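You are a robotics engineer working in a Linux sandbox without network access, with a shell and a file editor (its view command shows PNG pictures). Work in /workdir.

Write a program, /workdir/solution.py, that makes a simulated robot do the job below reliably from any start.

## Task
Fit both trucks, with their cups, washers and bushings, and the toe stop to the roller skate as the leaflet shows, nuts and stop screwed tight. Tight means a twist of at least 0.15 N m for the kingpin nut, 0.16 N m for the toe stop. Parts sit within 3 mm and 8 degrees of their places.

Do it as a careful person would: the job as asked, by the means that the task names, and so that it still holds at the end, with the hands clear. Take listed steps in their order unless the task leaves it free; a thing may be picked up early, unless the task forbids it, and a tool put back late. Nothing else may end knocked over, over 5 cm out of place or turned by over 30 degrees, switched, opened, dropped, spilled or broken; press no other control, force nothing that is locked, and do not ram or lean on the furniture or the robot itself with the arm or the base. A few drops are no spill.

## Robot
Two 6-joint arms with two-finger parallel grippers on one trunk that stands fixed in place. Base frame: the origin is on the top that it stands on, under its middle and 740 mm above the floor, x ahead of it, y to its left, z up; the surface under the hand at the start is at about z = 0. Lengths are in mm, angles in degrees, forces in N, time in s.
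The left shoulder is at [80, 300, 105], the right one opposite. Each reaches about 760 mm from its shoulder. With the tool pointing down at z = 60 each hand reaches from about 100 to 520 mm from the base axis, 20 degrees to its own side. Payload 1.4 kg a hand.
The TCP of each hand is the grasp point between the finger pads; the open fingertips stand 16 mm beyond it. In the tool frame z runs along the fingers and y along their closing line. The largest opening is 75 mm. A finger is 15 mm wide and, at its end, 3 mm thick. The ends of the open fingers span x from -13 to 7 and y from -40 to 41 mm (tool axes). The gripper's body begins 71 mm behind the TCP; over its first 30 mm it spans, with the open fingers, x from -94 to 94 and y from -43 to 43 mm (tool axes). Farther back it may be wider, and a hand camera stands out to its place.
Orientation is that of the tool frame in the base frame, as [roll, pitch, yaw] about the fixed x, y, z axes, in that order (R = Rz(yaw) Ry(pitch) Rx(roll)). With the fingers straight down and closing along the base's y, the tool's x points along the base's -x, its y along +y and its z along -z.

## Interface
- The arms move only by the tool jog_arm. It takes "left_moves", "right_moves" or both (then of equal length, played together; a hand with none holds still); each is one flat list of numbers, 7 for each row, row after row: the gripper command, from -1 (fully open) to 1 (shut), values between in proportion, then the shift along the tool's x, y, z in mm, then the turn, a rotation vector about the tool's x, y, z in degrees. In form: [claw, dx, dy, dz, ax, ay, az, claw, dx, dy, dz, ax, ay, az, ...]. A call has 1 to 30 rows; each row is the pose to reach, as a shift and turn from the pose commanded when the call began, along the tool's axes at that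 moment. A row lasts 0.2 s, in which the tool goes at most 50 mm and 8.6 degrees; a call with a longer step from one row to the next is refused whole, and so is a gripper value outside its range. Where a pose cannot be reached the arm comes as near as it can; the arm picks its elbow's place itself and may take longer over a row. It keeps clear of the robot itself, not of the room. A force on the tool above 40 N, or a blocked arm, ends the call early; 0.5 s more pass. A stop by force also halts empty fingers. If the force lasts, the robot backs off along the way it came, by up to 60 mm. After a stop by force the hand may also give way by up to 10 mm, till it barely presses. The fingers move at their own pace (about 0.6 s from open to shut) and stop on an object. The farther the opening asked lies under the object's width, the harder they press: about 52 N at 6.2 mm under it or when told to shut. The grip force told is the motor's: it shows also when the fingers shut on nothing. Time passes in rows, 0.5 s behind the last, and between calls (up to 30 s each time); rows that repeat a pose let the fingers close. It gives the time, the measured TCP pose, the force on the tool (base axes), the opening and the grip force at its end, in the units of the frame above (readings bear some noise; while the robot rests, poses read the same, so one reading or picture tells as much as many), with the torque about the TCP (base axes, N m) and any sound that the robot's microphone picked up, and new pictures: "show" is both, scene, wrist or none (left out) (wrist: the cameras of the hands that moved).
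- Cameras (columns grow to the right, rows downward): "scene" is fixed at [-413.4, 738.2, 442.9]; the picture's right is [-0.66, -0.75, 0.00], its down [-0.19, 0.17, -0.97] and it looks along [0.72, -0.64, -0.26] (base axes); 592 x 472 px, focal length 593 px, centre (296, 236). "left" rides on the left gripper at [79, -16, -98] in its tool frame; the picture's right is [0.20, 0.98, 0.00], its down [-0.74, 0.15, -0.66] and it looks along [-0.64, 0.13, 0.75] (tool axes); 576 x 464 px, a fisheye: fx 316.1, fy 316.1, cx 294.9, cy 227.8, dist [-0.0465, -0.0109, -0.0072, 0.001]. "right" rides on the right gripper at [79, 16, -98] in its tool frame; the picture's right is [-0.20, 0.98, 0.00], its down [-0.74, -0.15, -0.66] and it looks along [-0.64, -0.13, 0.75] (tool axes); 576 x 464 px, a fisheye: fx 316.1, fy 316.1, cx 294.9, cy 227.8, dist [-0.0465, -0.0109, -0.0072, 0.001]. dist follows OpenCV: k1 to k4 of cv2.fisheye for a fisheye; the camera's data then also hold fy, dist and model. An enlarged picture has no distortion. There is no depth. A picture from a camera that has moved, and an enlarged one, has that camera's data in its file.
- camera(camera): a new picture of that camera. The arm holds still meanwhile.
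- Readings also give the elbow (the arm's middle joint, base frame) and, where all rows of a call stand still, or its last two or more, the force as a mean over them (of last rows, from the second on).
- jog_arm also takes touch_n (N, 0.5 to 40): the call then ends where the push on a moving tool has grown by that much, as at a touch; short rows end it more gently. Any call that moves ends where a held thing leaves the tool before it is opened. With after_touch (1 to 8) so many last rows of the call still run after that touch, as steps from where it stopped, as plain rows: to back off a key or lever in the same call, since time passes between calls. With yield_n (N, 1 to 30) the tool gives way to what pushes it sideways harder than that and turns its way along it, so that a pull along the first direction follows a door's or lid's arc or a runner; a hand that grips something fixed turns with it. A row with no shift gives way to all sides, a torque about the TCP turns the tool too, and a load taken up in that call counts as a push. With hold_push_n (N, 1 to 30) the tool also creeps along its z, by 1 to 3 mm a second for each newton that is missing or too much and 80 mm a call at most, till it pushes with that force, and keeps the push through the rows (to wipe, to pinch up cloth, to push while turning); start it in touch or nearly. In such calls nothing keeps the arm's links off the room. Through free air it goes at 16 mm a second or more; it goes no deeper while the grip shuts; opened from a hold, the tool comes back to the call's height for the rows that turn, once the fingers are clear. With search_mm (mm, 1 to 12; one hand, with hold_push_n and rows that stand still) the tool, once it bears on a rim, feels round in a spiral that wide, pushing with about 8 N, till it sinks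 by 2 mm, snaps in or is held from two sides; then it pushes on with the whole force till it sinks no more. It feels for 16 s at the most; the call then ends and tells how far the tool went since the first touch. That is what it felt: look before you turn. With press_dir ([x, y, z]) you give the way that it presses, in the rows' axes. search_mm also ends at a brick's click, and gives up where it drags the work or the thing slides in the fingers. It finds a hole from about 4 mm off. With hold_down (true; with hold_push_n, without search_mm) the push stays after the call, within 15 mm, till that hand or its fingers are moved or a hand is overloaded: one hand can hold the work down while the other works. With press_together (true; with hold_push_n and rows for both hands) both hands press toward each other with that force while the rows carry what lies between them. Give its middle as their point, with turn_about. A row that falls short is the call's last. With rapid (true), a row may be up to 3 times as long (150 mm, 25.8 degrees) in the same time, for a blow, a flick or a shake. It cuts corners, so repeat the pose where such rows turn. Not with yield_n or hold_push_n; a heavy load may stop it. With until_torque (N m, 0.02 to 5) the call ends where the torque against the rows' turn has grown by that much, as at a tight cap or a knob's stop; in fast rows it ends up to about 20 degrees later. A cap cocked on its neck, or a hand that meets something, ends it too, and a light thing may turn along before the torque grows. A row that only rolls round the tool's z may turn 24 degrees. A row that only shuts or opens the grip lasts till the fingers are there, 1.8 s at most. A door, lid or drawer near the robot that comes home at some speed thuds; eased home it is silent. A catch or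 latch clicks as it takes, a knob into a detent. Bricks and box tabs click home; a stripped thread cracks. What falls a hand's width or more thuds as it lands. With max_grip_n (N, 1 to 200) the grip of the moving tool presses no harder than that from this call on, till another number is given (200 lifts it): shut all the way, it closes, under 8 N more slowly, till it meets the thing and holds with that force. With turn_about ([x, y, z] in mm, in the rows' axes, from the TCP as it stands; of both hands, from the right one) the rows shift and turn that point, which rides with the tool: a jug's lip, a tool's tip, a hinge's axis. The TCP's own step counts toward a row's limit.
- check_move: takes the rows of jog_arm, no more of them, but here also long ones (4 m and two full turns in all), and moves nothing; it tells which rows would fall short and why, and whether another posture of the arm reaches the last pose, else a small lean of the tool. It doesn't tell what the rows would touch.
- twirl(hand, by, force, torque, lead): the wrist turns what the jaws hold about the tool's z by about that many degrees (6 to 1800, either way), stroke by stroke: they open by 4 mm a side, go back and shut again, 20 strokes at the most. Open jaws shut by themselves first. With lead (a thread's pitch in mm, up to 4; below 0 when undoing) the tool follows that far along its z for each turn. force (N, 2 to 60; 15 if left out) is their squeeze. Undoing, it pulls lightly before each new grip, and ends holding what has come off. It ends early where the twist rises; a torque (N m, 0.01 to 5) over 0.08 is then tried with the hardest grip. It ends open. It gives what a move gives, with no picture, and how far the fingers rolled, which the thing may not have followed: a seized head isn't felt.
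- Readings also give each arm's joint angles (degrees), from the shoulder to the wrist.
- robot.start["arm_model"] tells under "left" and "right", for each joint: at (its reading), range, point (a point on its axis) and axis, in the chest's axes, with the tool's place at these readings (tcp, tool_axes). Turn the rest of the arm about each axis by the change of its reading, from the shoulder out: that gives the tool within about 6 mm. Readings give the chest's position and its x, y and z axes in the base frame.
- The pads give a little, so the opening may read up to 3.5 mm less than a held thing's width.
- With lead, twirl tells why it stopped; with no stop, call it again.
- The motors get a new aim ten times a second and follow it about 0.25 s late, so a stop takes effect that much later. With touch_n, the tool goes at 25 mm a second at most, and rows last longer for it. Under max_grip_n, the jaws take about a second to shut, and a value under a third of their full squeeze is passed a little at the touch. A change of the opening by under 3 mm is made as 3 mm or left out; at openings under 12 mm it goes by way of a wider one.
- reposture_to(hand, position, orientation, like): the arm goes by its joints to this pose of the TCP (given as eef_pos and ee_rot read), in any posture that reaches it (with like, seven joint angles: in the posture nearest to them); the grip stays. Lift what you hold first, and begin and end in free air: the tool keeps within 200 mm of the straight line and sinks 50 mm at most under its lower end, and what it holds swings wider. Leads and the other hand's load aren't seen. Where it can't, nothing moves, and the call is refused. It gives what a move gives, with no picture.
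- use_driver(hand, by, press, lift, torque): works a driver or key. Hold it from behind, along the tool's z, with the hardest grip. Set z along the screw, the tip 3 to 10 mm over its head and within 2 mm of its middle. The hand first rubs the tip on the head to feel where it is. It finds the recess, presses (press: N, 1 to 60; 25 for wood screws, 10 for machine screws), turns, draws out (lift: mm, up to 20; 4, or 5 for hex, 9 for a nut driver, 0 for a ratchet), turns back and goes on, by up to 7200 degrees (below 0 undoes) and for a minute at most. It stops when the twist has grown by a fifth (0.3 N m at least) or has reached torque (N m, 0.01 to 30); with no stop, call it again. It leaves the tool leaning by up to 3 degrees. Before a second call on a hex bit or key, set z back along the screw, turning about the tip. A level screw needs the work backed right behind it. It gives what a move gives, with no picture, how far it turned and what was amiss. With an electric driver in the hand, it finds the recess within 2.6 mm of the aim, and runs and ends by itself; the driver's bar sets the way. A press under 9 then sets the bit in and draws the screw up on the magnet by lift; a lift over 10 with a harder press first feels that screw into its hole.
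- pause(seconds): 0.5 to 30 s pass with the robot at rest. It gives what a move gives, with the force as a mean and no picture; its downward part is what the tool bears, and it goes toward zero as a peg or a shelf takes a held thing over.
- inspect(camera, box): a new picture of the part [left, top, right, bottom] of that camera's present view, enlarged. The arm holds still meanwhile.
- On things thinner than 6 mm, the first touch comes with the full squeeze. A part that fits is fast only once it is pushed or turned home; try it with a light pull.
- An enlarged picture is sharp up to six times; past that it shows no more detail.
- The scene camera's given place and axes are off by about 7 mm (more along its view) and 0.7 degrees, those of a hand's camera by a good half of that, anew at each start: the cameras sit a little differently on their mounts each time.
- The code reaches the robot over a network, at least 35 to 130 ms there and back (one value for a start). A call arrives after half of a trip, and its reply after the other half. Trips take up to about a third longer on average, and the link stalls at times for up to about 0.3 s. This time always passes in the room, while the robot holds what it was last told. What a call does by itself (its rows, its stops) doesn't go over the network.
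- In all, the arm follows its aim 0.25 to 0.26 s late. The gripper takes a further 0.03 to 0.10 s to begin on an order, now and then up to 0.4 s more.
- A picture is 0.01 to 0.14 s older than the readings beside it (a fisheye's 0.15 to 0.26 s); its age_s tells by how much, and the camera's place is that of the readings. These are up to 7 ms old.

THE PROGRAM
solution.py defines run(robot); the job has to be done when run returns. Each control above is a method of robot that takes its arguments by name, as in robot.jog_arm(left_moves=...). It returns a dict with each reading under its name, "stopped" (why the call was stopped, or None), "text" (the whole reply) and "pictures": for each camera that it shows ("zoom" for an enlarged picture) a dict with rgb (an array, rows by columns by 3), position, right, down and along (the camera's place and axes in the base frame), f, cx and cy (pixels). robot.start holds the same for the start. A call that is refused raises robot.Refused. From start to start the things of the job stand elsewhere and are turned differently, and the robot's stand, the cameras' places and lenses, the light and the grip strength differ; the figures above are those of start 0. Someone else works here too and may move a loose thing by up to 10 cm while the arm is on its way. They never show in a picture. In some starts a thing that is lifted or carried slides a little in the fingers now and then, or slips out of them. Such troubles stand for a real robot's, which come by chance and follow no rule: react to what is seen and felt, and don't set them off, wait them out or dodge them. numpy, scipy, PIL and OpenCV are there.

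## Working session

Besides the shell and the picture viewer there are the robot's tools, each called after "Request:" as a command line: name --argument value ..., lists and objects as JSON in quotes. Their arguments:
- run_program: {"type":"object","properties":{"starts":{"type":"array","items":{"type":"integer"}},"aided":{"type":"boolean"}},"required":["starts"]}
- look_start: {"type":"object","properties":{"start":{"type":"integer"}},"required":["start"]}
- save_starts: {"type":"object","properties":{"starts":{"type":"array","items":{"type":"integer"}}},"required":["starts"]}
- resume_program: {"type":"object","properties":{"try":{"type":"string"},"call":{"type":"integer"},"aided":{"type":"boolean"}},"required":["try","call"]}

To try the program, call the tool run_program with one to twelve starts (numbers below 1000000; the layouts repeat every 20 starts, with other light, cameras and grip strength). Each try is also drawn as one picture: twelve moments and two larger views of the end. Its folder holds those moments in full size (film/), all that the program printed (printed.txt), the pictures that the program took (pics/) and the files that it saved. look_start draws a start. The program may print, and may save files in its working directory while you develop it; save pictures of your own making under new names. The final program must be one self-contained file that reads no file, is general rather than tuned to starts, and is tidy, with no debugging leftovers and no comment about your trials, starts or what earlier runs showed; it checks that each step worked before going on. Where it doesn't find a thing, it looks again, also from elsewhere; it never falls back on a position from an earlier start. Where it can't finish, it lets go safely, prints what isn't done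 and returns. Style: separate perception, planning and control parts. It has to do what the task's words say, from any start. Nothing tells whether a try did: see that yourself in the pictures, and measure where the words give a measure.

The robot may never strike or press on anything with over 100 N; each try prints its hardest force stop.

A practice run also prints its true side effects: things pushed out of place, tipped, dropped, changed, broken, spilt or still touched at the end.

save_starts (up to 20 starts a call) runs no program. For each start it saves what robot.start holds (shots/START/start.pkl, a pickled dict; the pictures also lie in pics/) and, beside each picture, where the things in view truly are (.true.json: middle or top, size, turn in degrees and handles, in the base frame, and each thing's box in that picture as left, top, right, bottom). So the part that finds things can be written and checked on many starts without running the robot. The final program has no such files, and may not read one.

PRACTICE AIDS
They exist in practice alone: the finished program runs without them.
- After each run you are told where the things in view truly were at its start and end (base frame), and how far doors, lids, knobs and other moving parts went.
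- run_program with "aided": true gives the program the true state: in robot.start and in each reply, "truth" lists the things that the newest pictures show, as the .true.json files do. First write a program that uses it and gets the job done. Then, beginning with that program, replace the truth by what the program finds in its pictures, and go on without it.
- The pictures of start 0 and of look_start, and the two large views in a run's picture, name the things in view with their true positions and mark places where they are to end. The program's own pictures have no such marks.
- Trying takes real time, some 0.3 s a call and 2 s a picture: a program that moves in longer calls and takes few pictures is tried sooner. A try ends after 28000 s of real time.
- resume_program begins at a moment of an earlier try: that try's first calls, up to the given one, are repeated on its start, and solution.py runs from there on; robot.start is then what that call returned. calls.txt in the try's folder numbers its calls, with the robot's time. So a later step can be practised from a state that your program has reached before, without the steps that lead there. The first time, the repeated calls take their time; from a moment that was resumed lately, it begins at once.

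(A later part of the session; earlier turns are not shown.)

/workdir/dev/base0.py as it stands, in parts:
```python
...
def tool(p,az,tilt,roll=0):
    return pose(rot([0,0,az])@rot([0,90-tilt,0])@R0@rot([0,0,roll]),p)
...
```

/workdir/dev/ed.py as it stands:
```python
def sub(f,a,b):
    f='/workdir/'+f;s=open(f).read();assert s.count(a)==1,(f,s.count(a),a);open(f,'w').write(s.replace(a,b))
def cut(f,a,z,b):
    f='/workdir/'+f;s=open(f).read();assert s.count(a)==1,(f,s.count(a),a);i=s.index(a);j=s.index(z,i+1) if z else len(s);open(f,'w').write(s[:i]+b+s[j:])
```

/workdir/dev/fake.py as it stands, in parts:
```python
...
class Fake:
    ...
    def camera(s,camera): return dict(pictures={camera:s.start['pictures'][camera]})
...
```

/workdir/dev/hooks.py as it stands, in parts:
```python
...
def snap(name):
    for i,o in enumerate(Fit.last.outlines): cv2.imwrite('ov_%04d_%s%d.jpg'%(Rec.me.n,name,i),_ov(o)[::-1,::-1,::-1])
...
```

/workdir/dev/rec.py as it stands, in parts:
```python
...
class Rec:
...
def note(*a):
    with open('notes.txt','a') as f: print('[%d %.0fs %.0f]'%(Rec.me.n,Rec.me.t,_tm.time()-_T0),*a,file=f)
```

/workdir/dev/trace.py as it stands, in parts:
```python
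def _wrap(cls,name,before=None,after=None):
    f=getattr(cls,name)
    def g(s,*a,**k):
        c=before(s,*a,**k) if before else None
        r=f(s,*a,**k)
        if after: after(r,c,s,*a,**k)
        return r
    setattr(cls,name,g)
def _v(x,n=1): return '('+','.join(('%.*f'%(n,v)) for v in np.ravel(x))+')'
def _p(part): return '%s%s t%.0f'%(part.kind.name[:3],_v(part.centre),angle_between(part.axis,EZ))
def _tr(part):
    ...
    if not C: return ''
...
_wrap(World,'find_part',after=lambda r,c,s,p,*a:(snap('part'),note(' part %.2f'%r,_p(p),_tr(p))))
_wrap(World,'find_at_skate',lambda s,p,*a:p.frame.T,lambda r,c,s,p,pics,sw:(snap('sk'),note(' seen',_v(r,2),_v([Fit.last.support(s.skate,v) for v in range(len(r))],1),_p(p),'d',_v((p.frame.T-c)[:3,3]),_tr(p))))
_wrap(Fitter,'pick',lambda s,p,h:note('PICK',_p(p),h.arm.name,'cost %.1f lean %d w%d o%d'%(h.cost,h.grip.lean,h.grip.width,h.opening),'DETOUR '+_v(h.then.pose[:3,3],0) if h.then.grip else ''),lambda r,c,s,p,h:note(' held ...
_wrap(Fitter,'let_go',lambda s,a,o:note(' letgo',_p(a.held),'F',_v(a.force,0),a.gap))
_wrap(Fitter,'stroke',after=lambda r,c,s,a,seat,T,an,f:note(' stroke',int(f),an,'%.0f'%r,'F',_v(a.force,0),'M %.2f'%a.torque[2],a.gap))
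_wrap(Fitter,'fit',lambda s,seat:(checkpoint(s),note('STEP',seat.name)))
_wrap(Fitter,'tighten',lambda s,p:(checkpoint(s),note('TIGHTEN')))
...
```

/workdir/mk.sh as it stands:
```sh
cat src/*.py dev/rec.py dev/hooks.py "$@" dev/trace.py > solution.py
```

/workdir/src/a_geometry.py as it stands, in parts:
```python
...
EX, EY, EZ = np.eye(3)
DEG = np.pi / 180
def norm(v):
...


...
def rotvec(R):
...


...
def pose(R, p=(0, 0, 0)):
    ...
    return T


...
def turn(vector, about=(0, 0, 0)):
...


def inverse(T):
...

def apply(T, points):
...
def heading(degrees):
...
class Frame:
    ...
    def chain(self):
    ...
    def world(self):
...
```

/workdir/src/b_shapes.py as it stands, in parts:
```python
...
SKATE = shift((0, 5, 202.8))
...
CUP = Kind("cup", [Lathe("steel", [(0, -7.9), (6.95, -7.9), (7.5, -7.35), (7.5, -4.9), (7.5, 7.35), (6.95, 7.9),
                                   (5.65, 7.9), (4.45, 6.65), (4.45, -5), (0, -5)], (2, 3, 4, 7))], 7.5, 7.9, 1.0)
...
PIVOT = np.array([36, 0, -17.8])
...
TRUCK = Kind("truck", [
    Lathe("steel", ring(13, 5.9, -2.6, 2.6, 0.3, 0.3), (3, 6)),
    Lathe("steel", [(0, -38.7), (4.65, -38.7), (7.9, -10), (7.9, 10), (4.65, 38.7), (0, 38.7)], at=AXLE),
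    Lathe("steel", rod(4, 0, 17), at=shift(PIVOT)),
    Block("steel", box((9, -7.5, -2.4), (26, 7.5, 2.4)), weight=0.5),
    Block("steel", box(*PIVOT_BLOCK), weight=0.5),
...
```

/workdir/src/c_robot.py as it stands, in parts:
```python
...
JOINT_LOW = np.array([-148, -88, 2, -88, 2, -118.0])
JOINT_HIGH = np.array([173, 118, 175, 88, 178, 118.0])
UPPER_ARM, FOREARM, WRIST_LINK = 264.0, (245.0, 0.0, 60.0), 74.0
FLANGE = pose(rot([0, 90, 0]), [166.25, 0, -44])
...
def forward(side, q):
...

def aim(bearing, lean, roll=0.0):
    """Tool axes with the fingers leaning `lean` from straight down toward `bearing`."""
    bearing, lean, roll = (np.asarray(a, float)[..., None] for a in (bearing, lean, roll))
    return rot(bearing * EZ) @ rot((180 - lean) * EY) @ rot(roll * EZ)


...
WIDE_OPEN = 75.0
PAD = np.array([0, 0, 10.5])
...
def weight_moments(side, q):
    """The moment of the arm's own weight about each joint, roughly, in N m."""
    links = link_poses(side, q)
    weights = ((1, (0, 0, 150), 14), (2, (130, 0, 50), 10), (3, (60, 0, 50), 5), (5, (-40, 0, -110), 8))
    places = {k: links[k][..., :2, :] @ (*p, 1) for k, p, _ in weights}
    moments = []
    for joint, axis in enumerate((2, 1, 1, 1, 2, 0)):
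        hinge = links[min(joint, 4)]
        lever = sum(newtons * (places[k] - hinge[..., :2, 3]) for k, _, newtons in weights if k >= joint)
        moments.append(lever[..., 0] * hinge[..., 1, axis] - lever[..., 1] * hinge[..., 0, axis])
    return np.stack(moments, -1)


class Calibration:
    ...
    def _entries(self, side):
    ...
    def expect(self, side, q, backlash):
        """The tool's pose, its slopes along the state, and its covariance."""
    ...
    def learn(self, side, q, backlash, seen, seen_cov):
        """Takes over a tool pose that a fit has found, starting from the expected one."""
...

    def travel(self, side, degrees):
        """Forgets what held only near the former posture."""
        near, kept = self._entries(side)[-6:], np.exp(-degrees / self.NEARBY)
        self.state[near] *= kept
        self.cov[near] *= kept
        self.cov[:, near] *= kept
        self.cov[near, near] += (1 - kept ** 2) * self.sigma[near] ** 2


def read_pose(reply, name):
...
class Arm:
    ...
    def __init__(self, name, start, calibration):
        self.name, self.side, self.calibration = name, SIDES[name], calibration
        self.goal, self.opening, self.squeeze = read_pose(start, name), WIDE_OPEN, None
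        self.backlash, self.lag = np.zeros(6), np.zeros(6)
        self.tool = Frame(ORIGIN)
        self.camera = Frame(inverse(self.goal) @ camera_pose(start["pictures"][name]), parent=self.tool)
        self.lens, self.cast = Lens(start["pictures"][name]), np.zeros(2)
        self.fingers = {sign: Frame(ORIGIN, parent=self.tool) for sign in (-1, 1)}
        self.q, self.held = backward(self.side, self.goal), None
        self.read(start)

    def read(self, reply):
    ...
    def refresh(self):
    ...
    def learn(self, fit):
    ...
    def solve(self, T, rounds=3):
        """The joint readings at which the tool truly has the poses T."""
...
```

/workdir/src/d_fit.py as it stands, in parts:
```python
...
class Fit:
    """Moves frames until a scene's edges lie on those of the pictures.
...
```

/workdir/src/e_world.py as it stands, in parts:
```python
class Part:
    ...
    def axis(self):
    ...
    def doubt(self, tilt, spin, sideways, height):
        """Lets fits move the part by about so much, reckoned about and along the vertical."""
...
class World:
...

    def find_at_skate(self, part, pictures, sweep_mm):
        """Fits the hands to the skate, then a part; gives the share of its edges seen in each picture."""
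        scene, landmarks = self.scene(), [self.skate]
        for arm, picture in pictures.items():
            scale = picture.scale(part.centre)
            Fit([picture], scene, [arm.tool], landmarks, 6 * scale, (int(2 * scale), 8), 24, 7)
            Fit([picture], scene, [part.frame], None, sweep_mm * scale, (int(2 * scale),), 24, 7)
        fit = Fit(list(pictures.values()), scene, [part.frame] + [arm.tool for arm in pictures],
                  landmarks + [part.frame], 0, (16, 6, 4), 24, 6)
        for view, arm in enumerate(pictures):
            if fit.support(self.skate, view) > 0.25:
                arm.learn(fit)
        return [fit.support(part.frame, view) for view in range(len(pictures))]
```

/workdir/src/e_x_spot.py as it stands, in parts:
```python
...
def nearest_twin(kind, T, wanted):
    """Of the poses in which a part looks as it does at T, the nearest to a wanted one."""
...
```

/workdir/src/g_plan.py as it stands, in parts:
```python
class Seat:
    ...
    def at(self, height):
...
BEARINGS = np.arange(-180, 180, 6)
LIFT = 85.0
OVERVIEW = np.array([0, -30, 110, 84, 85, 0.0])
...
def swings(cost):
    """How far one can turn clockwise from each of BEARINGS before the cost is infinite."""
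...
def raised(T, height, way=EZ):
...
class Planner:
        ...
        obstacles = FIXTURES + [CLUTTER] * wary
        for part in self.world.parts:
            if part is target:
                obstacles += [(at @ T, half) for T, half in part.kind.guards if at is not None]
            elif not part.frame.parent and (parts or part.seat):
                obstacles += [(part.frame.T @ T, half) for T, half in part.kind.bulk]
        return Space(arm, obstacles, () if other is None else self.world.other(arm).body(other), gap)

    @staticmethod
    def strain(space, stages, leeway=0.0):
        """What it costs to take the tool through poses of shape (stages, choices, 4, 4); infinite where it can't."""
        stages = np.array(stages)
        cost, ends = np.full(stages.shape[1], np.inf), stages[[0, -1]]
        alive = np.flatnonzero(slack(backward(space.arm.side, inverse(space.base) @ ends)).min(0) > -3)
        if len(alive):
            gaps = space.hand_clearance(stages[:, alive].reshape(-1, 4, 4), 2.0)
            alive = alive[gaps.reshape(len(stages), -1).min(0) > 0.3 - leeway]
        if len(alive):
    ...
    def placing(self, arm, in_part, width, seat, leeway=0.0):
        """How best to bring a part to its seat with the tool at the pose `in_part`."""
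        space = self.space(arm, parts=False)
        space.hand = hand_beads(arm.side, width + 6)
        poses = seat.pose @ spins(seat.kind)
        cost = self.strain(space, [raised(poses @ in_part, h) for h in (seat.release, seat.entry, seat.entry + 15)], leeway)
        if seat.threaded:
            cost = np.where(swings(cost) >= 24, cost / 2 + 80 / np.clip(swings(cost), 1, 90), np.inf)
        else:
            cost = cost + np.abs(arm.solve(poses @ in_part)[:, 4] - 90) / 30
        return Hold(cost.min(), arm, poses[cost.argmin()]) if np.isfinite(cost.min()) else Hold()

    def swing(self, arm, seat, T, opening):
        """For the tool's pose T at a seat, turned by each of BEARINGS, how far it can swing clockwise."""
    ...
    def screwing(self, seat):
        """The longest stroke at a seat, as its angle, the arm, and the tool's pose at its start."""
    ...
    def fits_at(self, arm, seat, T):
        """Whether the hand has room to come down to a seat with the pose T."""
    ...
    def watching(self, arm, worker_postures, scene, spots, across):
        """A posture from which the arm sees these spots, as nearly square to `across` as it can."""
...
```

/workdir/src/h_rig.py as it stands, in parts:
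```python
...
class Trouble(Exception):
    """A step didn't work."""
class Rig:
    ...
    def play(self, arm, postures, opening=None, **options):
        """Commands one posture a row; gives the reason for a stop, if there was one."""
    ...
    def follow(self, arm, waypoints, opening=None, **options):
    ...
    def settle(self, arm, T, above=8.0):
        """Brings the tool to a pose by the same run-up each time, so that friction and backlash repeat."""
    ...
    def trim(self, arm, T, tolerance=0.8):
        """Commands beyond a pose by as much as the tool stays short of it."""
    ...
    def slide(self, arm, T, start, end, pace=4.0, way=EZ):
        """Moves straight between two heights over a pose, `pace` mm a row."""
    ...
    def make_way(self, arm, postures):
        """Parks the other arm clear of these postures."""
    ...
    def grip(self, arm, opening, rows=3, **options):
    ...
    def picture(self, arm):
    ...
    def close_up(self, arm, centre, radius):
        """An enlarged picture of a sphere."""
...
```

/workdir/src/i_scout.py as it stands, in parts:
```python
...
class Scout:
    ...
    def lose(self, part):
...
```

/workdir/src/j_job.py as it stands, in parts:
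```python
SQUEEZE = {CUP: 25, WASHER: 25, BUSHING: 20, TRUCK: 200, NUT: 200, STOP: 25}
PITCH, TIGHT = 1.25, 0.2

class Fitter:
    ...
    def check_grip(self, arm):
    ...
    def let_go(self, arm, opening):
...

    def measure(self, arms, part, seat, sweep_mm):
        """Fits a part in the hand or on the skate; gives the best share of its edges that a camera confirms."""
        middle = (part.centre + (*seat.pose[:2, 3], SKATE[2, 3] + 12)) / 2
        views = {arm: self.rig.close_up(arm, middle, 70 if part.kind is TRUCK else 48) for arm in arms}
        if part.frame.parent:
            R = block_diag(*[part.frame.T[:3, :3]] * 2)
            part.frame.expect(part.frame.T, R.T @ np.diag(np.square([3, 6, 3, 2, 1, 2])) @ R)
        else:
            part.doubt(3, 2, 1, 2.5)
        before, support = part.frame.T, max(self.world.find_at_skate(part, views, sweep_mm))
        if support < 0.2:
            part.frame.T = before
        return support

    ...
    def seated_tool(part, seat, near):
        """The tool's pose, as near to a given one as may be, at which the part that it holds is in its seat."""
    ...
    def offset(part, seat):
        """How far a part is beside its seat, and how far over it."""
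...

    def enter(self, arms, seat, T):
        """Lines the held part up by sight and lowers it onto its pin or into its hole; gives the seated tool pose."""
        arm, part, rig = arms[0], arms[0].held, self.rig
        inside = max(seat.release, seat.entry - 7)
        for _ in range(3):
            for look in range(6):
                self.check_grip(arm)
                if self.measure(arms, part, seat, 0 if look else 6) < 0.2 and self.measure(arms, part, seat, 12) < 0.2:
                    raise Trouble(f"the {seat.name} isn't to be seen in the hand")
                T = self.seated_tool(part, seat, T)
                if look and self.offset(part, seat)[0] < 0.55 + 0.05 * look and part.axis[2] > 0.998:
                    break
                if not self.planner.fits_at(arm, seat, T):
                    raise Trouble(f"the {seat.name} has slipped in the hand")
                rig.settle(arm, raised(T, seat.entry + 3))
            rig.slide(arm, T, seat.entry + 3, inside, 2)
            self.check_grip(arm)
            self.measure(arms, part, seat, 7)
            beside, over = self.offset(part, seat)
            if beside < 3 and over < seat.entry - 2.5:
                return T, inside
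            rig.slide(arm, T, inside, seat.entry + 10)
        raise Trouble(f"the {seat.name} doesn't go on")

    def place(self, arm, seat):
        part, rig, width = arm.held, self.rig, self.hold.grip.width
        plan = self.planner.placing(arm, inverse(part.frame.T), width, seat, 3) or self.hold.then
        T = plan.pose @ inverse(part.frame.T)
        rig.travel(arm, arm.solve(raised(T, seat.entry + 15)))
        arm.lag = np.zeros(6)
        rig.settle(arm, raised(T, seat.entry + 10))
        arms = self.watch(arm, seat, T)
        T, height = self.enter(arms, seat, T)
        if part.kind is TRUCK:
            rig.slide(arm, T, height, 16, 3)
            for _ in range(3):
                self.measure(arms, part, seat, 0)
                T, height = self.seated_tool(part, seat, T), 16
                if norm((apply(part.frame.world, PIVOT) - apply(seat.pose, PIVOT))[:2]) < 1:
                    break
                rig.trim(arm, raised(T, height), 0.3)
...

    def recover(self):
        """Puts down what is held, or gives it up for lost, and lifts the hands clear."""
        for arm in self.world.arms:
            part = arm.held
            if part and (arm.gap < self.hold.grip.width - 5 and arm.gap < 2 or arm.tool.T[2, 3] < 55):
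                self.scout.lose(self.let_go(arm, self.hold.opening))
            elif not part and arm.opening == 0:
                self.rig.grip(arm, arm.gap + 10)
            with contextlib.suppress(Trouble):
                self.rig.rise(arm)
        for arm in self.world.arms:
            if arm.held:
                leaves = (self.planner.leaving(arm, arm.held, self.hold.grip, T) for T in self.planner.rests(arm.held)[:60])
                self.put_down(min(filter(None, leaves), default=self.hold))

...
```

```bash
cd /workdir && cat > e1.py <<'E'
exec(open('dev/ed.py').read())
sub('src/c_robot.py','    return np.stack(moments, -1)\n','    return np.stack(moments, -1) / 1000\n')
sub('src/c_robot.py','[173, 118, 175, 88, 178, 118.0]','[173, 118, 154, 88, 178, 118.0]')
sub('src/c_robot.py','''    def travel(self, side, degrees):''','''    def doubt(self, side):
        """Gives an arm back some of its first uncertainty."""
        entries = self._entries(side)[6:]
        self.cov = self.cov.copy()
        self.cov[entries, entries] += 0.5 * self.sigma[entries] ** 2

    def travel(self, side, degrees):''')
sub('src/c_robot.py','self.goal, self.opening, self.squeeze = read_pose(start, name), WIDE_OPEN, None','self.goal, self.opening = read_pose(start, name), WIDE_OPEN')
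sub('src/c_robot.py','''def aim(bearing''','''def overshoot(side, q, force):
    """How far beyond a posture the soft joints must be commanded for the pads to push with a force."""
    pads = (forward(side, q + 1e-3 * np.eye(7)[:, 1:]) @ (*PAD, 1))[:, :3]
    return (pads[1:] - pads[0]) @ force / DEG ** 2 / STIFFNESS


def aim(bearing''')
sub('src/c_robot.py','''UPPER_ARM, FOREARM, WRIST_LINK =''','''STIFFNESS = np.array([80, 80, 80, 20, 10, 10.0])
UPPER_ARM, FOREARM, WRIST_LINK =''')
cut('src/e_world.py','    def find_at_skate(',None,'''    def find_skate(self, arm, picture, scale):
        """Fits a hand to the skate, if need be from far off; tells whether the picture confirms it."""
        known = self.calibration.cov
        for sweep, reaches in ((6, (2,)), (25, (4, 2))):
            fit = Fit([picture], self.scene(), [arm.tool], [self.skate], sweep * scale,
                      (*[int(reach * scale) for reach in reaches], 8, 4), 24, 7)
            if fit.support(self.skate) > 0.36:
                return True
            self.calibration.doubt(arm.side)
            arm.refresh()
        self.calibration.cov = known
        arm.refresh()
        return False

    def find_at_skate(self, part, pictures, sweep_mm, guesses):
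        """Fits the hands to the skate, then a part from the best of some guesses.

        Gives the share of its edges that each arm's picture confirms.
        """
        placed = [arm for arm, picture in pictures.items() if self.find_skate(arm, picture, picture.scale(part.centre))]
        arms = [arm for arm in pictures if arm in placed or (placed and arm.held is part)]
        scene, views, matches = self.scene(), [pictures[arm] for arm in arms], []
        if not views:
            return {}
        for guess in guesses:
            part.frame.expect(guess, part.frame.cov)
            for view in views:
                scale = view.scale(part.centre)
                Fit([view], scene, [part.frame], None, sweep_mm * scale, (int(2 * scale),), 24, 7)
            support = Fit(views, scene, [part.frame], None, 0, (12, 4), 24, 7).support(part.frame)
            matches.append((support, guess, part.frame.T))
            if support > 0.5:
                break
        _, part.frame.prior, part.frame.T = max(matches, key=lambda match: match[0])
        fit = Fit(views, scene, [part.frame] + [arm.tool for arm in arms], [self.skate, part.frame], 0, (8, 4), 24, 6)
        for arm in arms:
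            arm.learn(fit)
        return {arm: fit.support(part.frame, view) for view, arm in enumerate(arms)}
''')
sub('src/g_plan.py','''        else:
            cost = cost + np.abs(arm.solve(poses @ in_part)[:, 4] - 90) / 30
''','''        else:
            cost = np.where(swings(cost) >= CUP_TWIST * (seat.kind is CUP), cost, np.inf)
            cost += np.abs(arm.solve(poses @ in_part)[:, 4] - 90) / 30
''')
sub('src/g_plan.py','LIFT = 85.0','LIFT, CUP_TWIST = 85.0, 48')
cut('src/j_job.py','    def measure(','    @staticmethod\n    def seated_tool','''    def measure(self, arms, part, seat, sweep_mm, heights=()):
        """Fits a part in the hand or on the skate, also trying these heights; gives the arms that see it."""
        middle = (part.centre + (*seat.pose[:2, 3], SKATE[2, 3] + 12)) / 2
        views = {arm: self.rig.close_up(arm, middle, 70 if part.kind is TRUCK else 48) for arm in arms}
        if part.frame.parent:
            R = block_diag(*[part.frame.T[:3, :3]] * 2)
            part.frame.expect(part.frame.T, R.T @ np.diag(np.square([3, 6, 3, 2, 1, 2])) @ R)
        else:
            part.doubt(3, 2, 1, 2.5)
        before = part.frame.T
        guesses = [before] + [nearest_twin(part.kind, seat.at(height), before) for height in heights]
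        for sweep in (sweep_mm, 14):
            supports = self.world.find_at_skate(part, views, sweep, guesses)
            seeing = [arm for arm, support in supports.items() if support > 0.28]
            if seeing or not supports:
                break
            part.frame.T, guesses = before, [before]
            for arm in arms:
                arm.refresh()
        return seeing

    def watch(self, arm, seat, T):
        """Brings the other hand's camera to where it sees this one work at a seat; gives the arms that look on."""
        other = self.world.other(arm)
        postures = arm.solve(raised(T, np.array([[seat.release], [seat.entry + 15]])))
        spots = seat.at(seat.entry + 6)[:3, 3] + [7 * heading(a) + EZ * z for a in range(0, 360, 60) for z in (-18, -2)]
        scene = [entry for entry in self.world.scene() if other.tool not in entry[1].chain()]
        for _ in range(4):
            q = self.planner.watching(other, postures, scene, spots, spots.mean(0) - arm.camera.world[:3, 3])
            with contextlib.suppress(Trouble):
                if q is not None:
                    self.rig.travel(other, q, WIDE_OPEN)
                    if other in self.measure([arm, other], arm.held, seat, 6):
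                        return [arm, other]
            self.check_grip(arm)
        self.measure([arm], arm.held, seat, 6)
        return [arm]

''')
cut('src/j_job.py','    def enter(','    def recover','''    def enter(self, arms, seat, T):
        """Lines the held part up by sight and lowers it onto its pin or into its hole.

        Gives the tool's pose for the seated part, and how far over that the tool has stopped.
        """
        arm, part, rig = arms[0], arms[0].held, self.rig
        inside, depth = (2, 0.8) if part.kind is CUP else (max(seat.release, seat.entry - 7), 2.5)
        for _ in range(3):
            for look in range(5):
                T = self.seated_tool(part, seat, T)
                if not self.planner.fits_at(arm, seat, T):
                    raise Trouble(f"the {seat.name} has slipped in the hand")
                rig.settle(arm, raised(T, seat.entry + 3))
                self.check_grip(arm)
                if not self.measure(arms, part, seat, 0):
                    raise Trouble(f"the {seat.name} isn't to be seen in the hand")
                if self.offset(part, seat)[0] < 0.6 + 0.05 * look and part.axis[2] > 0.998:
                    break
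            T = self.seated_tool(part, seat, T)
            rig.slide(arm, T, seat.entry + 3, inside, 2)
            self.check_grip(arm)
            self.measure(arms, part, seat, 7)
            beside, over = self.offset(part, seat)
            if beside < 2.5 and over < seat.entry - depth:
                return T, inside
            rig.slide(arm, T, inside, seat.entry + 10)
            self.measure(arms, part, seat, 6)
        raise Trouble(f"the {seat.name} doesn't go on")

    def aim_pivot(self, arms, seat, T, height):
        """Lowers a truck on its pin till its pivot is just over the cup, and lines these two up."""
        arm, part, over_cup = arms[0], arms[0].held, 16
        self.rig.slide(arm, T, height, over_cup, 3)
        for _ in range(3):
            self.measure(arms, part, seat, 0)
            T = self.seated_tool(part, seat, T)
            if norm((apply(part.frame.world, PIVOT) - apply(seat.pose, PIVOT))[:2]) < 1:
                break
            self.rig.trim(arm, raised(T, over_cup), 0.3)
        return T, over_cup

    def twist_in(self, arm, seat, T):
        """Turns a cup to and fro in the mouth of its socket, under a light push, till it sinks."""
        mouth, level = seat.entry - 2, arm.tool.T[2, 3]
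        angles = np.arange(0, CUP_TWIST + 1, 3)
        self.rig.make_way(arm, self.arc(arm, seat, T, angles[::4]))
        for angle, push in [(a, 4) for a in angles] + [(a, 7) for a in angles[::-1]]:
            q = self.arc(arm, seat, raised(T, mouth), [angle])[0]
            self.rig.follow(arm, [q + overshoot(arm.side, q, -push * EZ)])
            if arm.tool.T[2, 3] < level - 3:
                break
        T = turn(-EZ * angle, seat.pose[:3, 3]) @ T
        self.rig.follow(arm, [arm.q])
        return T

    def place(self, arm, seat):
        part, rig, width = arm.held, self.rig, self.hold.grip.width
        plan = self.planner.placing(arm, inverse(part.frame.T), width, seat, 3) or self.hold.then
        T = plan.pose @ inverse(part.frame.T)
        rig.travel(arm, arm.solve(raised(T, seat.entry + 15)))
        arm.lag = np.zeros(6)
        rig.settle(arm, raised(T, seat.entry + 12))
        arms = self.watch(arm, seat, T)
        T, height = self.enter(arms, seat, T)
        if part.kind is TRUCK:
            T, height = self.aim_pivot(arms, seat, T, height)
        if part.kind is CUP:
            T, arms = self.twist_in(arm, seat, T), [arm]
        elif height > seat.release:
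            rig.slide(arm, T, height, seat.release, 3)
        if seat.threaded:
            angle = max(self.planner.swing(arm, seat, T, width + 7)[0][len(BEARINGS) // 2], 0)
            postures = self.arc(arm, seat, raised(T, seat.release + 1), np.arange(0, angle + 1, 6))
            rig.make_way(arm, postures[::3])
            rig.follow(arm, postures)
            T, arms = turn(-EZ * angle, seat.pose[:3, 3]) @ T, [arm]
        self.let_go(arm, width + 7)
        part.frame.T = nearest_twin(part.kind, seat.at((seat.release + 3) * seat.threaded), part.frame.T)
        rig.slide(arm, T, seat.release, seat.entry + 15, 8)
        self.check_seat(arms, part, seat)

    def check_seat(self, arms, part, seat):
        """Marks a part that was let go as seated, if it is seen there."""
        if not self.measure(arms, part, seat, 3, np.arange(5, seat.entry + 1, 6)):
            self.scout.lose(part)
            raise Trouble(f"the {seat.name} isn't in its place")
        beside, over = self.offset(part, seat)
        if beside > 3 or over > (2.8 if part.kind in (CUP, TRUCK) else seat.entry - 2):
            raise Trouble(f"the {seat.name} doesn't sit right")
        part.seat = seat

    @staticmethod
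    def arc(arm, seat, T, angles):
        """Postures that take the tool clockwise round a seat."""
        return list(arm.solve(np.array([turn(-EZ * angle, seat.pose[:3, 3]) @ T for angle in angles])))

    def stroke(self, arm, seat, T, angle, limit=None):
        """Opens, goes back to the pose T, grips and turns: at once, or step by step till the twist passes a limit.

        Gives the twist at its end.
        """
        eased = 0.5 - 0.5 * np.cos(np.linspace(0.5, np.pi - 0.5, 8)) / np.cos(0.5)
        back = -rotvec(arm.tool.T[:3, :3] @ T[:3, :3].T)[2] * eased[::-1]
        ahead = np.zeros(3) if limit else angle * eased
        stop = self.rig.play(arm, self.arc(arm, seat, T, np.r_[back, ahead]),
                             [2 * seat.kind.radius + 13] * len(back) + [0] * len(ahead),
                             rapid=True, max_grip_n=SQUEEZE[seat.kind])
        for reached in np.arange(12, angle + 1, 12):
            if limit and not stop and (reached == 12 or arm.torque[2] < limit):
                stop = self.rig.play(arm, self.arc(arm, seat, T, [reached - 6, reached]))
        if stop or abs(arm.gap + 1 - 2 * seat.kind.radius) > 4:
            raise Trouble(f"the {seat.name} couldn't be turned: {stop or 'the fingers missed it'}")
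        return arm.torque[2]

    def tighten(self, part):
        """Screws a part down in quick strokes, then in slow ones until two in a row meet the twist asked for."""
        seat, rig = part.seat, self.rig
        angle, arm, T = self.planner.screwing(seat)
        if angle < 30:
            raise Trouble(f"there is no room to turn the {seat.name}")
        height, advance = self.offset(part, seat)[1], PITCH * angle / 360
        rig.make_way(arm, self.arc(arm, seat, raised(T, height), np.linspace(0, angle, 5)))
        rig.travel(arm, arm.solve(raised(T, height + 30)), 2 * seat.kind.radius + 13)
        arm.lag, drags, met, former = np.zeros(6), [0.07], [], np.inf
        self.measure([arm], part, seat, 3)
        rig.slide(arm, T, height + 30, height, 8)
        while met[-2:] != [True, True]:
            self.measure([arm], part, seat, 2)
            height = max(self.offset(part, seat)[1], -0.5)
            if height > former - 0.5 or len(met) > 14:
                raise Trouble(f"the {seat.name} doesn't get tight")
            count = 0 if any(met) else min(int((height - 0.6) / advance), 8)
            former = height if count > 5 else np.inf
            for _ in range(count):
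                height -= advance
                drags.append(self.stroke(arm, seat, raised(T, height), angle))
            if count < 4:
                limit = np.median(drags) + TIGHT
                met.append(self.stroke(arm, seat, raised(T, height), angle, limit) >= limit)
            part.frame.T = nearest_twin(part.kind, seat.at(height), part.frame.T)
        rig.grip(arm, 2 * seat.kind.radius + 13, 1)
        rig.slide(arm, arm.tool.T, 0, 35, 8)
        self.measure([arm], part, seat, 2)
        if self.offset(part, seat)[1] > 2.5:
            raise Trouble(f"the {seat.name} jams before it is down")

''')
sub('src/j_job.py','PITCH, TIGHT = 1.25, 0.2','PITCH, TIGHT = 1.25, 0.24')
cut('dev/trace.py',"_wrap(World,'find_at_skate'","_wrap(Fitter,'pick'",'''_wrap(World,'find_skate',lambda s,a,p,sc:(a.tool.T,s.calibration.cov),lambda r,c,s,a,p,sc:(r and c[1] is s.calibration.cov) or (snap('miss'+a.name[0]),note(' WIDE',a.name[0],r,'%.2f'%Fit.last.support(s.skate),_v((a.tool.T-c[0])[:3,3]))))
_wrap(World,'find_at_skate',lambda s,p,*a:p.frame.T,lambda r,c,s,p,pics,sw,g:(snap('sk'),note(' seen',_v(list(r.values()),2),_v([Fit.last.support(s.skate,v) for v in range(len(r))],1),_p(p),'d',_v((p.frame.T-c)[:3,3]),_tr(p))))
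def _learn(s,side,q,b,seen,cov):
    with open('learn.pkl','ab') as f: _pk.dump((Rec.me.n,side,q,b,seen,cov,s.expect(side,q,b)[::2],s.origin),f)
_wrap(Calibration,'learn',_learn)
def _tw(r,c,s,a,w,*x,**k):
    if any(f.name=='twist_in' for f in _tb.extract_stack()[-4:]): note(' twist',_v(a.held.centre),'lag',_v(w[-1]-a.q),'F',_v(a.force,0),'M %.2f'%a.torque[2])
_wrap(Rig,'follow',after=_tw)
''')
cut('dev/trace.py',"_wrap(Fitter,'stroke'","_wrap(Fitter,'fit'",'''_wrap(Fitter,'stroke',after=lambda r,c,s,a,seat,T,an,f=None:note(' stroke','%.2f'%(f or 0),an,'%.0f'%-rotvec(a.tool.T[:3,:3]@T[:3,:3].T)[2],'F',_v(a.force,0),'M %.2f'%a.torque[2],a.gap))
''')
E
python3 e1.py && cat > x5.py <<'E'

_seats=seats
def seats(): return _seats()[:3]
E
sh mk.sh x5.py && python3 -c "import solution" && cat t1.py | head -50; export OMP_NUM_THREADS=1 OPENBLAS_NUM_THREADS=1; (python3 t1.py 1 > t1.out 2>&1 &)
```

```text
exec(open('dev/cp.py').read())
from multiprocessing import Pool
def layout(n,rng):
    D=glob.glob('runs/012_start%d'%n)+glob.glob('runs/013_start%d'%(n+20))+glob.glob('runs/009_start%d'%n);L=load(D[0]);B=np.r_[BOARDS[n],0];w=World(pickle.load(open('shots/%d/start.pkl'%n,'rb')));w.calibration.origin=shift(-B)
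    for a in w.arms: a.refresh()
    for e in L[:3 if n==2 else 20]:
        for t in e['r'].get('truth',[]):
            k=NAMES.get(t['name']);c=t['centre']-B if k else 0
            if not k or any(norm(c-p.c)<5 for p in w.parts): continue
            if k is TRUCK: T=pose(rot(EZ*t['yaw'])@rot(-EY*t['tilt']),c)@shift((-13.5,0,0))
            else:
                d=(180 if c[0]<-130 else 90*np.sign(c[1])) if 20<t['tilt']<70 else rng.uniform(0,360);T=pose(rot(EZ*d)@rot(EY*t['tilt']),c)
            p=Part(k,T);p.c=c;w.parts.append(p)
    return w
def job(n):
    w=layout(n,np.random.default_rng(n+int(sys.argv[1])));pl=Planner(w);out=[];t0=time.process_time()
    for seat in seats():
        s=''
        for k in range(3):
            P=[p for p in w.parts if p.kind is seat.kind and not p.seat]
            if seat.kind is TRUCK: P=sorted(P,key=lambda p:-p.c[1])[:1]
            if not P: s='-';break
            part,h=pl.fetching(P,seat)
            if not h: s+='FAIL';break
            s+='%s%.0f'%(h.arm.name[0],h.cost)+('CE'[h.grip.width>20] if seat.kind is TRUCK else '')
            if h.then.grip is None: break
            part.frame.T=h.then.pose;s+='>'
        if seat.threaded: a=pl.screwing(seat);s+='/%s%d'%(a[1].name[0],a[0])
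        if P: part.seat=seat;part.frame.T=seat.pose
        out.append(s)
    return '%d %s %.0fs'%(n,' '.join(out),time.process_time()-t0)
if __name__=='__main__':
  with Pool(2) as P: print('\n'.join(P.map(job,[int(a) for a in sys.argv[2:]] or range(20),1)))
```

Request:
run_program --starts '[21,22,27,37,24,25]' --aided true

```text
start 21: the program ran to its end; ended at 256 s after 165 calls; force stops 0; side effects: none; picture: runs/015_start21/film.png
truly, at the start (base frame, mm): pivot cup middle [259.0, 50.0, 20.0], turned 34.0 degrees; cushion washer middle [223.0, 163.0, 23.0], turned -90.0 degrees; yellow bushing middle [228.0, 92.0, 18.0], turned 147.0 degrees; skate truck middle [367.0, 247.0, 22.0], turned 63.0 degrees; yellow bushing middle [283.0, 257.0, 12.0], turned -39.0 degrees; pivot cup middle [221.0, -20.0, 20.0], turned 149.0 degrees; cushion washer middle [223.0, -327.0, 23.0], turned -90.0 degrees; yellow bushing middle [229.0, -84.0, 18.0], turned 115.0 degrees; skate truck middle [335.0, -432.0, 21.0], turned 36.0 degrees; yellow bushing middle [271.0, -407.0, 18.0], turned 104.0 degrees; cushion washer middle [223.0, -382.0, 23.0], turned -90.0 degrees; kingpin nut middle [178.0, 52.0, 11.0], turned -39.0 degrees; kingpin nut middle [285.0, 108.0, 18.0], turned -133.0 degrees; toe stop middle [210.0, -179.0, 31.0], turned -100.0 degrees; left wheel of the rear truck middle [417.0, 227.0, 40.0], turned to 2.3 degrees (shut 0.0, open 360.0); right wheel of the rear truck middle [322.0, 281.0, 28.0], turned to 3.6 degrees (shut 0.0, open 360.0)
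truly, at the end (base frame, mm): pivot cup middle [318.0, -147.0, 211.0], turned 45.0 degrees; cushion washer middle [317.0, -43.0, 208.0], turned -95.0 degrees; yellow bushing middle [228.0, 92.0, 18.0], turned 147.0 degrees; skate truck middle [367.0, 247.0, 22.0], turned 63.0 degrees; yellow bushing middle [283.0, 257.0, 12.0], turned -41.0 degrees; cushion washer middle [223.0, 218.0, 23.0], turned -90.0 degrees; pivot cup middle [318.0, -7.0, 211.0], turned 92.0 degrees; cushion washer middle [223.0, -327.0, 23.0], turned -90.0 degrees; yellow bushing middle [229.0, -84.0, 18.0], turned 115.0 degrees; skate truck middle [335.0, -432.0, 21.0], turned 36.0 degrees; yellow bushing middle [271.0, -407.0, 18.0], turned 104.0 degrees; cushion washer middle [223.0, -382.0, 23.0], turned -90.0 degrees; kingpin nut middle [178.0, 52.0, 11.0], turned -38.0 degrees; kingpin nut middle [285.0, 108.0, 18.0], turned -133.0 degrees; toe stop middle [210.0, -179.0, 31.0], turned -100.0 degrees; right wheel of the front truck middle [305.0, -387.0, 40.0], turned to -23.2 degrees (shut 0.0, open 360.0)
truly, parts that move: left wheel of the rear truck turns from 0 (shut) to 360 (open) degrees: 2.3 at the start, 2.3 to 2.3 on the way, 2.3 at the end; right wheel of the rear truck turns from 0 (shut) to 360 (open) degrees: 3.6 at the start, 3.6 to 3.6 on the way, 3.6 at the end; right wheel of the front truck turns from 0 (shut) to 360 (open) degrees: -23.2 at the start, -23.2 to -23.2 on the way, -23.2 at the end; left wheel of the front truck turns from 0 (shut) to 360 (open) degrees: -7 at the start, -7 to -7 on the way, -7 at the end
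All parts are fitted and tight.

start 22: the program ran to its end; ended at 355 s after 248 calls; force stops 0; side effects: none; picture: runs/015_start22/film.png
truly, at the start (base frame, mm): pivot cup middle [273.0, 96.0, 20.0], turned 69.0 degrees; cushion washer middle [273.0, 263.0, 23.0], turned -90.0 degrees; yellow bushing middle [275.0, 218.0, 18.0], turned 66.0 degrees; skate truck middle [413.0, 253.0, 32.0], turned 90.0 degrees; yellow bushing middle [328.0, 339.0, 18.0], turned 39.0 degrees; cushion washer middle [273.0, 318.0, 23.0], turned -90.0 degrees; pivot cup middle [285.0, -95.0, 20.0], turned -113.0 degrees; cushion washer middle [273.0, -227.0, 23.0], turned -90.0 degrees; yellow bushing middle [426.0, -349.0, 6.0], turned 151.0 degrees; skate truck middle [413.0, -227.0, 32.0], turned -90.0 degrees; yellow bushing middle [219.0, -263.0, 10.0], turned 102.0 degrees; cushion washer middle [273.0, -282.0, 23.0], turned -90.0 degrees; kingpin nut middle [240.0, 44.0, 18.0], turned -85.0 degrees; kingpin nut middle [258.0, 158.0, 18.0], turned -23.0 degrees; toe stop middle [261.0, -34.0, 31.0], turned 54.0 degrees; right wheel of the rear truck middle [358.0, 264.0, 42.0], turned to -0.0 degrees (shut 0.0, open 360.0)
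truly, at the end (base frame, mm): pivot cup middle [369.0, 93.0, 211.0], turned -44.0 degrees; cushion washer middle [273.0, 263.0, 23.0], turned -90.0 degrees; yellow bushing middle [275.0, 218.0, 18.0], turned 66.0 degrees; skate truck middle [413.0, 253.0, 32.0], turned 90.0 degrees; yellow bushing middle [328.0, 339.0, 18.0], turned 39.0 degrees; cushion washer middle [273.0, 318.0, 23.0], turned -90.0 degrees; pivot cup middle [368.0, -47.0, 211.0], turned -89.0 degrees; cushion washer middle [367.0, 57.0, 208.0], turned -87.0 degrees; yellow bushing middle [426.0, -349.0, 6.0], turned 151.0 degrees; skate truck middle [413.0, -227.0, 32.0], turned -90.0 degrees; yellow bushing middle [219.0, -263.0, 10.0], turned 102.0 degrees; cushion washer middle [273.0, -282.0, 23.0], turned -90.0 degrees; kingpin nut middle [240.0, 44.0, 18.0], turned -85.0 degrees; kingpin nut middle [258.0, 158.0, 18.0], turned -23.0 degrees; toe stop middle [261.0, -34.0, 31.0], turned 54.0 degrees; right wheel of the rear truck middle [358.0, 264.0, 42.0], turned to -0.0 degrees (shut 0.0, open 360.0)
truly, parts that move: right wheel of the rear truck turns from 0 (shut) to 360 (open) degrees: -0 at the start, -0 to -0 on the way, -0 at the end; left wheel of the front truck turns from 0 (shut) to 360 (open) degrees: -0 at the start, -0 to -0 on the way, -0 at the end
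Fitting the rear cup: the rear cup doesn't sit right.
Fitting the rear cup: the rear cup doesn't sit right.
All parts are fitted and tight.

start 27: the program ran to its end; ended at 70 s after 34 calls; force stops 0; side effects: none; picture: runs/015_start27/film.png
truly, at the start (base frame, mm): pivot cup middle [251.0, 269.0, 20.0], turned 79.0 degrees; cushion washer middle [223.0, 363.0, 23.0], turned -90.0 degrees; yellow bushing middle [239.0, 308.0, 18.0], turned 112.0 degrees; skate truck middle [371.0, 423.0, 26.0], turned 83.0 degrees; yellow bushing middle [291.0, 472.0, 10.0], turned -16.0 degrees; cushion washer middle [223.0, 418.0, 23.0], turned -90.0 degrees; pivot cup middle [191.0, -68.0, 20.0], turned 32.0 degrees; cushion washer middle [223.0, -127.0, 23.0], turned -90.0 degrees; yellow bushing middle [169.0, 41.0, 10.0], turned 80.0 degrees; skate truck middle [391.0, -176.0, 26.0], turned -87.0 degrees; yellow bushing middle [478.0, -120.0, 6.0], turned -107.0 degrees; cushion washer middle [223.0, -182.0, 23.0], turned -90.0 degrees; kingpin nut middle [175.0, 96.0, 10.0], turned -81.0 degrees; toe stop middle [280.0, -139.0, 31.0], turned 135.0 degrees; left wheel of the rear truck middle [426.0, 421.0, 39.0], turned to -1.0 degrees (shut 0.0, open 360.0); right wheel of the front truck middle [446.0, -180.0, 39.0], turned to -7.5 degrees (shut 0.0, open 360.0)
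truly, at the end (base frame, mm): pivot cup middle [251.0, 269.0, 20.0], turned 79.0 degrees; cushion washer middle [223.0, 363.0, 23.0], turned -90.0 degrees; yellow bushing middle [239.0, 308.0, 18.0], turned 112.0 degrees; skate truck middle [371.0, 423.0, 26.0], turned 83.0 degrees; yellow bushing middle [291.0, 472.0, 10.0], turned -16.0 degrees; cushion washer middle [223.0, 418.0, 23.0], turned -90.0 degrees; pivot cup middle [191.0, -68.0, 20.0], turned 32.0 degrees; cushion washer middle [223.0, -127.0, 23.0], turned -90.0 degrees; yellow bushing middle [169.0, 41.0, 10.0], turned 80.0 degrees; skate truck middle [391.0, -176.0, 26.0], turned -87.0 degrees; yellow bushing middle [478.0, -120.0, 6.0], turned -107.0 degrees; cushion washer middle [223.0, -182.0, 23.0], turned -90.0 degrees; kingpin nut middle [209.0, 202.0, 18.0], turned 85.0 degrees; kingpin nut middle [175.0, 96.0, 10.0], turned -81.0 degrees; toe stop middle [280.0, -139.0, 31.0], turned 135.0 degrees; right wheel of the rear truck middle [317.0, 435.0, 39.0], turned to -1.0 degrees (shut 0.0, open 360.0)
truly, parts that move: left wheel of the rear truck turns from 0 (shut) to 360 (open) degrees: -1 at the start, -1 to -1 on the way, -1 at the end; right wheel of the front truck turns from 0 (shut) to 360 (open) degrees: -7.5 at the start, -7.5 to -7.5 on the way, -7.5 at the end; left wheel of the front truck turns from 0 (shut) to 360 (open) degrees: -7.4 at the start, -7.4 to -7.4 on the way, -7.4 at the end; right wheel of the rear truck turns from 0 (shut) to 360 (open) degrees: -1 at the start, -1 to -1 on the way, -1 at the end
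Fitting the rear cup: the left arm has no way to go.
Fitting the rear cup: the left arm has no way to go.
Fitting the rear cup: the left arm has no way to go.
Fitting the rear cup: the left arm has no way to go.
Fitting the rear cup: the left arm has no way to go.
Fitting the rear cup: the left arm has no way to go.
Fitting the rear cup: the left arm has no way to go.
Fitting the rear cup: the left arm has no way to go.
Stopping, as the rear cup couldn't be fitted.
Not done: rear cup, front cup, rear lower washer.

start 37: the program ran to its end; ended at 215 s after 141 calls; force stops 0; side effects: none; picture: runs/015_start37/film.png
truly, at the start (base frame, mm): pivot cup middle [253.0, 368.0, 7.0], turned -4.0 degrees; cushion washer middle [223.0, 263.0, 23.0], turned -90.0 degrees; yellow bushing middle [209.0, 207.0, 18.0], turned -93.0 degrees; skate truck middle [374.0, 365.0, 21.0], turned -137.0 degrees; cushion washer middle [223.0, 318.0, 23.0], turned -90.0 degrees; pivot cup middle [257.0, 204.0, 20.0], turned 176.0 degrees; cushion washer middle [223.0, -227.0, 23.0], turned -90.0 degrees; yellow bushing middle [373.0, -328.0, 10.0], turned 0.0 degrees; skate truck middle [363.0, -227.0, 32.0], turned -90.0 degrees; yellow bushing middle [309.0, -289.0, 18.0], turned -43.0 degrees; cushion washer middle [223.0, -282.0, 23.0], turned -90.0 degrees; kingpin nut middle [225.0, 22.0, 18.0], turned -121.0 degrees; kingpin nut middle [178.0, -14.0, 11.0], turned 45.0 degrees; toe stop middle [125.0, -155.0, 19.0], turned -8.0 degrees; right wheel of the rear truck middle [408.0, 324.0, 40.0], turned to -20.0 degrees (shut 0.0, open 360.0); right wheel of the front truck middle [418.0, -238.0, 42.0], turned to -0.0 degrees (shut 0.0, open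 360.0)
truly, at the end (base frame, mm): cushion washer middle [223.0, 263.0, 23.0], turned -90.0 degrees; yellow bushing middle [209.0, 207.0, 18.0], turned -93.0 degrees; skate truck middle [374.0, 365.0, 21.0], turned -137.0 degrees; cushion washer middle [223.0, 318.0, 23.0], turned -90.0 degrees; pivot cup middle [318.0, 93.0, 211.0], turned -133.0 degrees; cushion washer middle [318.0, 56.0, 208.0], turned -27.0 degrees; yellow bushing middle [373.0, -328.0, 10.0], turned 0.0 degrees; skate truck middle [363.0, -227.0, 32.0], turned -90.0 degrees; yellow bushing middle [309.0, -289.0, 18.0], turned -44.0 degrees; cushion washer middle [223.0, -282.0, 23.0], turned -90.0 degrees; toe stop middle [125.0, -155.0, 19.0], turned -8.0 degrees; left wheel of the rear truck middle [330.0, 400.0, 28.0], turned to -0.3 degrees (shut 0.0, open 360.0); right wheel of the rear truck middle [408.0, 324.0, 40.0], turned to -20.0 degrees (shut 0.0, open 360.0); left wheel of the front truck middle [308.0, -238.0, 42.0], turned to -0.0 degrees (shut 0.0, open 360.0); right wheel of the front truck middle [418.0, -238.0, 42.0], turned to -0.0 degrees (shut 0.0, open 360.0); skate leaflet middle [576.0, 271.0, 133.0], turned -88.0 degrees
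truly, parts that move: right wheel of the rear truck turns from 0 (shut) to 360 (open) degrees: -20 at the start, -20 to -20 on the way, -20 at the end; right wheel of the front truck turns from 0 (shut) to 360 (open) degrees: -0 at the start, -0 to -0 on the way, -0 at the end; left wheel of the front truck turns from 0 (shut) to 360 (open) degrees: -0 at the start, -0 to -0 on the way, -0 at the end; left wheel of the rear truck turns from 0 (shut) to 360 (open) degrees: -0.3 at the start, -0.3 to -0.3 on the way, -0.3 at the end
All parts are fitted and tight.

start 24: the program ran to its end; ended at 1084 s after 1038 calls; force stops 0; side effects: none; picture: runs/015_start24/film.png
truly, at the start (base frame, mm): pivot cup middle [304.0, 222.0, 20.0], turned -16.0 degrees; cushion washer middle [273.0, 313.0, 23.0], turned -90.0 degrees; yellow bushing middle [327.0, 264.0, 18.0], turned -51.0 degrees; skate truck middle [472.0, 354.0, 26.0], turned -155.0 degrees; yellow bushing middle [214.0, 381.0, 6.0], turned -68.0 degrees; cushion washer middle [273.0, 368.0, 23.0], turned -90.0 degrees; pivot cup middle [429.0, -256.0, 20.0], turned 179.0 degrees; cushion washer middle [273.0, -177.0, 23.0], turned -90.0 degrees; yellow bushing middle [211.0, -109.0, 6.0], turned -121.0 degrees; skate truck middle [413.0, -177.0, 32.0], turned -90.0 degrees; yellow bushing middle [251.0, -1.0, 18.0], turned 175.0 degrees; cushion washer middle [273.0, -232.0, 23.0], turned -90.0 degrees; kingpin nut middle [265.0, 259.0, 18.0], turned 117.0 degrees; kingpin nut middle [242.0, 57.0, 18.0], turned 34.0 degrees; toe stop middle [308.0, -87.0, 31.0], turned 12.0 degrees; right wheel of the rear truck middle [490.0, 302.0, 39.0], turned to -7.8 degrees (shut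 0.0, open 360.0)
truly, at the end (base frame, mm): pivot cup middle [368.0, 143.0, 211.0], turned 43.0 degrees; cushion washer middle [273.0, 313.0, 23.0], turned -90.0 degrees; yellow bushing middle [327.0, 264.0, 18.0], turned -51.0 degrees; skate truck middle [472.0, 354.0, 26.0], turned -155.0 degrees; yellow bushing middle [214.0, 381.0, 6.0], turned -68.0 degrees; cushion washer middle [273.0, 368.0, 23.0], turned -90.0 degrees; pivot cup middle [429.0, -256.0, 20.0], turned 179.0 degrees; cushion washer middle [273.0, -177.0, 23.0], turned -90.0 degrees; yellow bushing middle [211.0, -109.0, 6.0], turned -121.0 degrees; skate truck middle [413.0, -177.0, 32.0], turned -90.0 degrees; yellow bushing middle [251.0, -1.0, 18.0], turned 175.0 degrees; cushion washer middle [273.0, -232.0, 23.0], turned -90.0 degrees; kingpin nut middle [265.0, 259.0, 18.0], turned 117.0 degrees; kingpin nut middle [242.0, 57.0, 18.0], turned 34.0 degrees; toe stop middle [308.0, -87.0, 31.0], turned 12.0 degrees; left wheel of the rear truck middle [444.0, 402.0, 39.0], turned to -7.8 degrees (shut 0.0, open 360.0)
truly, parts that move: right wheel of the rear truck turns from 0 (shut) to 360 (open) degrees: -7.8 at the start, -7.8 to -7.8 on the way, -7.8 at the end; left wheel of the front truck turns from 0 (shut) to 360 (open) degrees: -0 at the start, -0 to -0 on the way, -0 at the end; left wheel of the rear truck turns from 0 (shut) to 360 (open) degrees: -7.8 at the start, -7.8 to -7.8 on the way, -7.8 at the end; right wheel of the front truck turns from 0 (shut) to 360 (open) degrees: -0 at the start, -0 to -0 on the way, -0 at the end
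Fitting the front cup: no cup is to be found.
Fitting the front cup: no cup is to be found.
Fitting the front cup: no cup is to be found.
Fitting the front cup: no cup is to be found.
Fitting the front cup: no cup is to be found.
Fitting the front cup: no cup is to be found.
Fitting the front cup: no cup is to be found.
Fitting the front cup: no cup is to be found.
Stopping, as the front cup couldn't be fitted.
Not done: front cup, rear lower washer.

start 25: the program ran to its end; ended at 351 s after 236 calls; force stops 0; side effects: none; picture: runs/015_start25/film.png
truly, at the start (base frame, mm): pivot cup middle [266.0, 78.0, 20.0], turned -90.0 degrees; cushion washer middle [273.0, 263.0, 23.0], turned -90.0 degrees; yellow bushing middle [334.0, 298.0, 18.0], turned -128.0 degrees; skate truck middle [409.0, 305.0, 26.0], turned 60.0 degrees; yellow bushing middle [294.0, 375.0, 6.0], turned 139.0 degrees; cushion washer middle [273.0, 318.0, 23.0], turned -90.0 degrees; pivot cup middle [254.0, 195.0, 20.0], turned -130.0 degrees; cushion washer middle [273.0, -227.0, 23.0], turned -90.0 degrees; skate truck middle [422.0, -315.0, 22.0], turned -33.0 degrees; yellow bushing middle [313.0, -224.0, 18.0], turned -103.0 degrees; cushion washer middle [273.0, -282.0, 23.0], turned -90.0 degrees; kingpin nut middle [305.0, 159.0, 18.0], turned -52.0 degrees; kingpin nut middle [321.0, 209.0, 18.0], turned -153.0 degrees; right wheel of the rear truck middle [364.0, 337.0, 39.0], turned to -7.5 degrees (shut 0.0, open 360.0); left wheel of the rear truck middle [460.0, 283.0, 39.0], turned to -7.5 degrees (shut 0.0, open 360.0); right wheel of the front truck middle [456.0, -273.0, 40.0], turned to 2.6 degrees (shut 0.0, open 360.0)
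truly, at the end (base frame, mm): pivot cup middle [368.0, 93.0, 211.0], turned -134.0 degrees; cushion washer middle [368.0, 57.0, 208.0], turned -123.0 degrees; yellow bushing middle [334.0, 298.0, 18.0], turned -129.0 degrees; skate truck middle [409.0, 305.0, 26.0], turned 60.0 degrees; yellow bushing middle [294.0, 375.0, 6.0], turned 139.0 degrees; cushion washer middle [273.0, 318.0, 23.0], turned -90.0 degrees; pivot cup middle [368.0, -47.0, 211.0], turned 92.0 degrees; cushion washer middle [273.0, -227.0, 23.0], turned -90.0 degrees; yellow bushing middle [240.0, -94.0, 18.0], turned -68.0 degrees; skate truck middle [422.0, -315.0, 22.0], turned -33.0 degrees; yellow bushing middle [313.0, -224.0, 18.0], turned -103.0 degrees; cushion washer middle [273.0, -282.0, 23.0], turned -90.0 degrees; kingpin nut middle [305.0, 159.0, 18.0], turned -52.0 degrees; kingpin nut middle [321.0, 209.0, 18.0], turned -153.0 degrees; toe stop middle [252.0, 2.0, 31.0], turned 65.0 degrees; right wheel of the rear truck middle [364.0, 337.0, 39.0], turned to -7.5 degrees (shut 0.0, open 360.0)
truly, parts that move: right wheel of the rear truck turns from 0 (shut) to 360 (open) degrees: -7.5 at the start, -7.5 to -7.5 on the way, -7.5 at the end; left wheel of the rear truck turns from 0 (shut) to 360 (open) degrees: -7.5 at the start, -7.5 to -7.5 on the way, -7.5 at the end; right wheel of the front truck turns from 0 (shut) to 360 (open) degrees: 2.6 at the start, 2.6 to 2.6 on the way, 2.6 at the end; left wheel of the front truck turns from 0 (shut) to 360 (open) degrees: 3.9 at the start, 3.9 to 3.9 on the way, 3.9 at the end
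Fitting the front cup: the front cup doesn't sit right.
Fitting the front cup: the front cup doesn't sit right.
Fitting the front cup: the front cup doesn't sit right.
All parts are fitted and tight.
```

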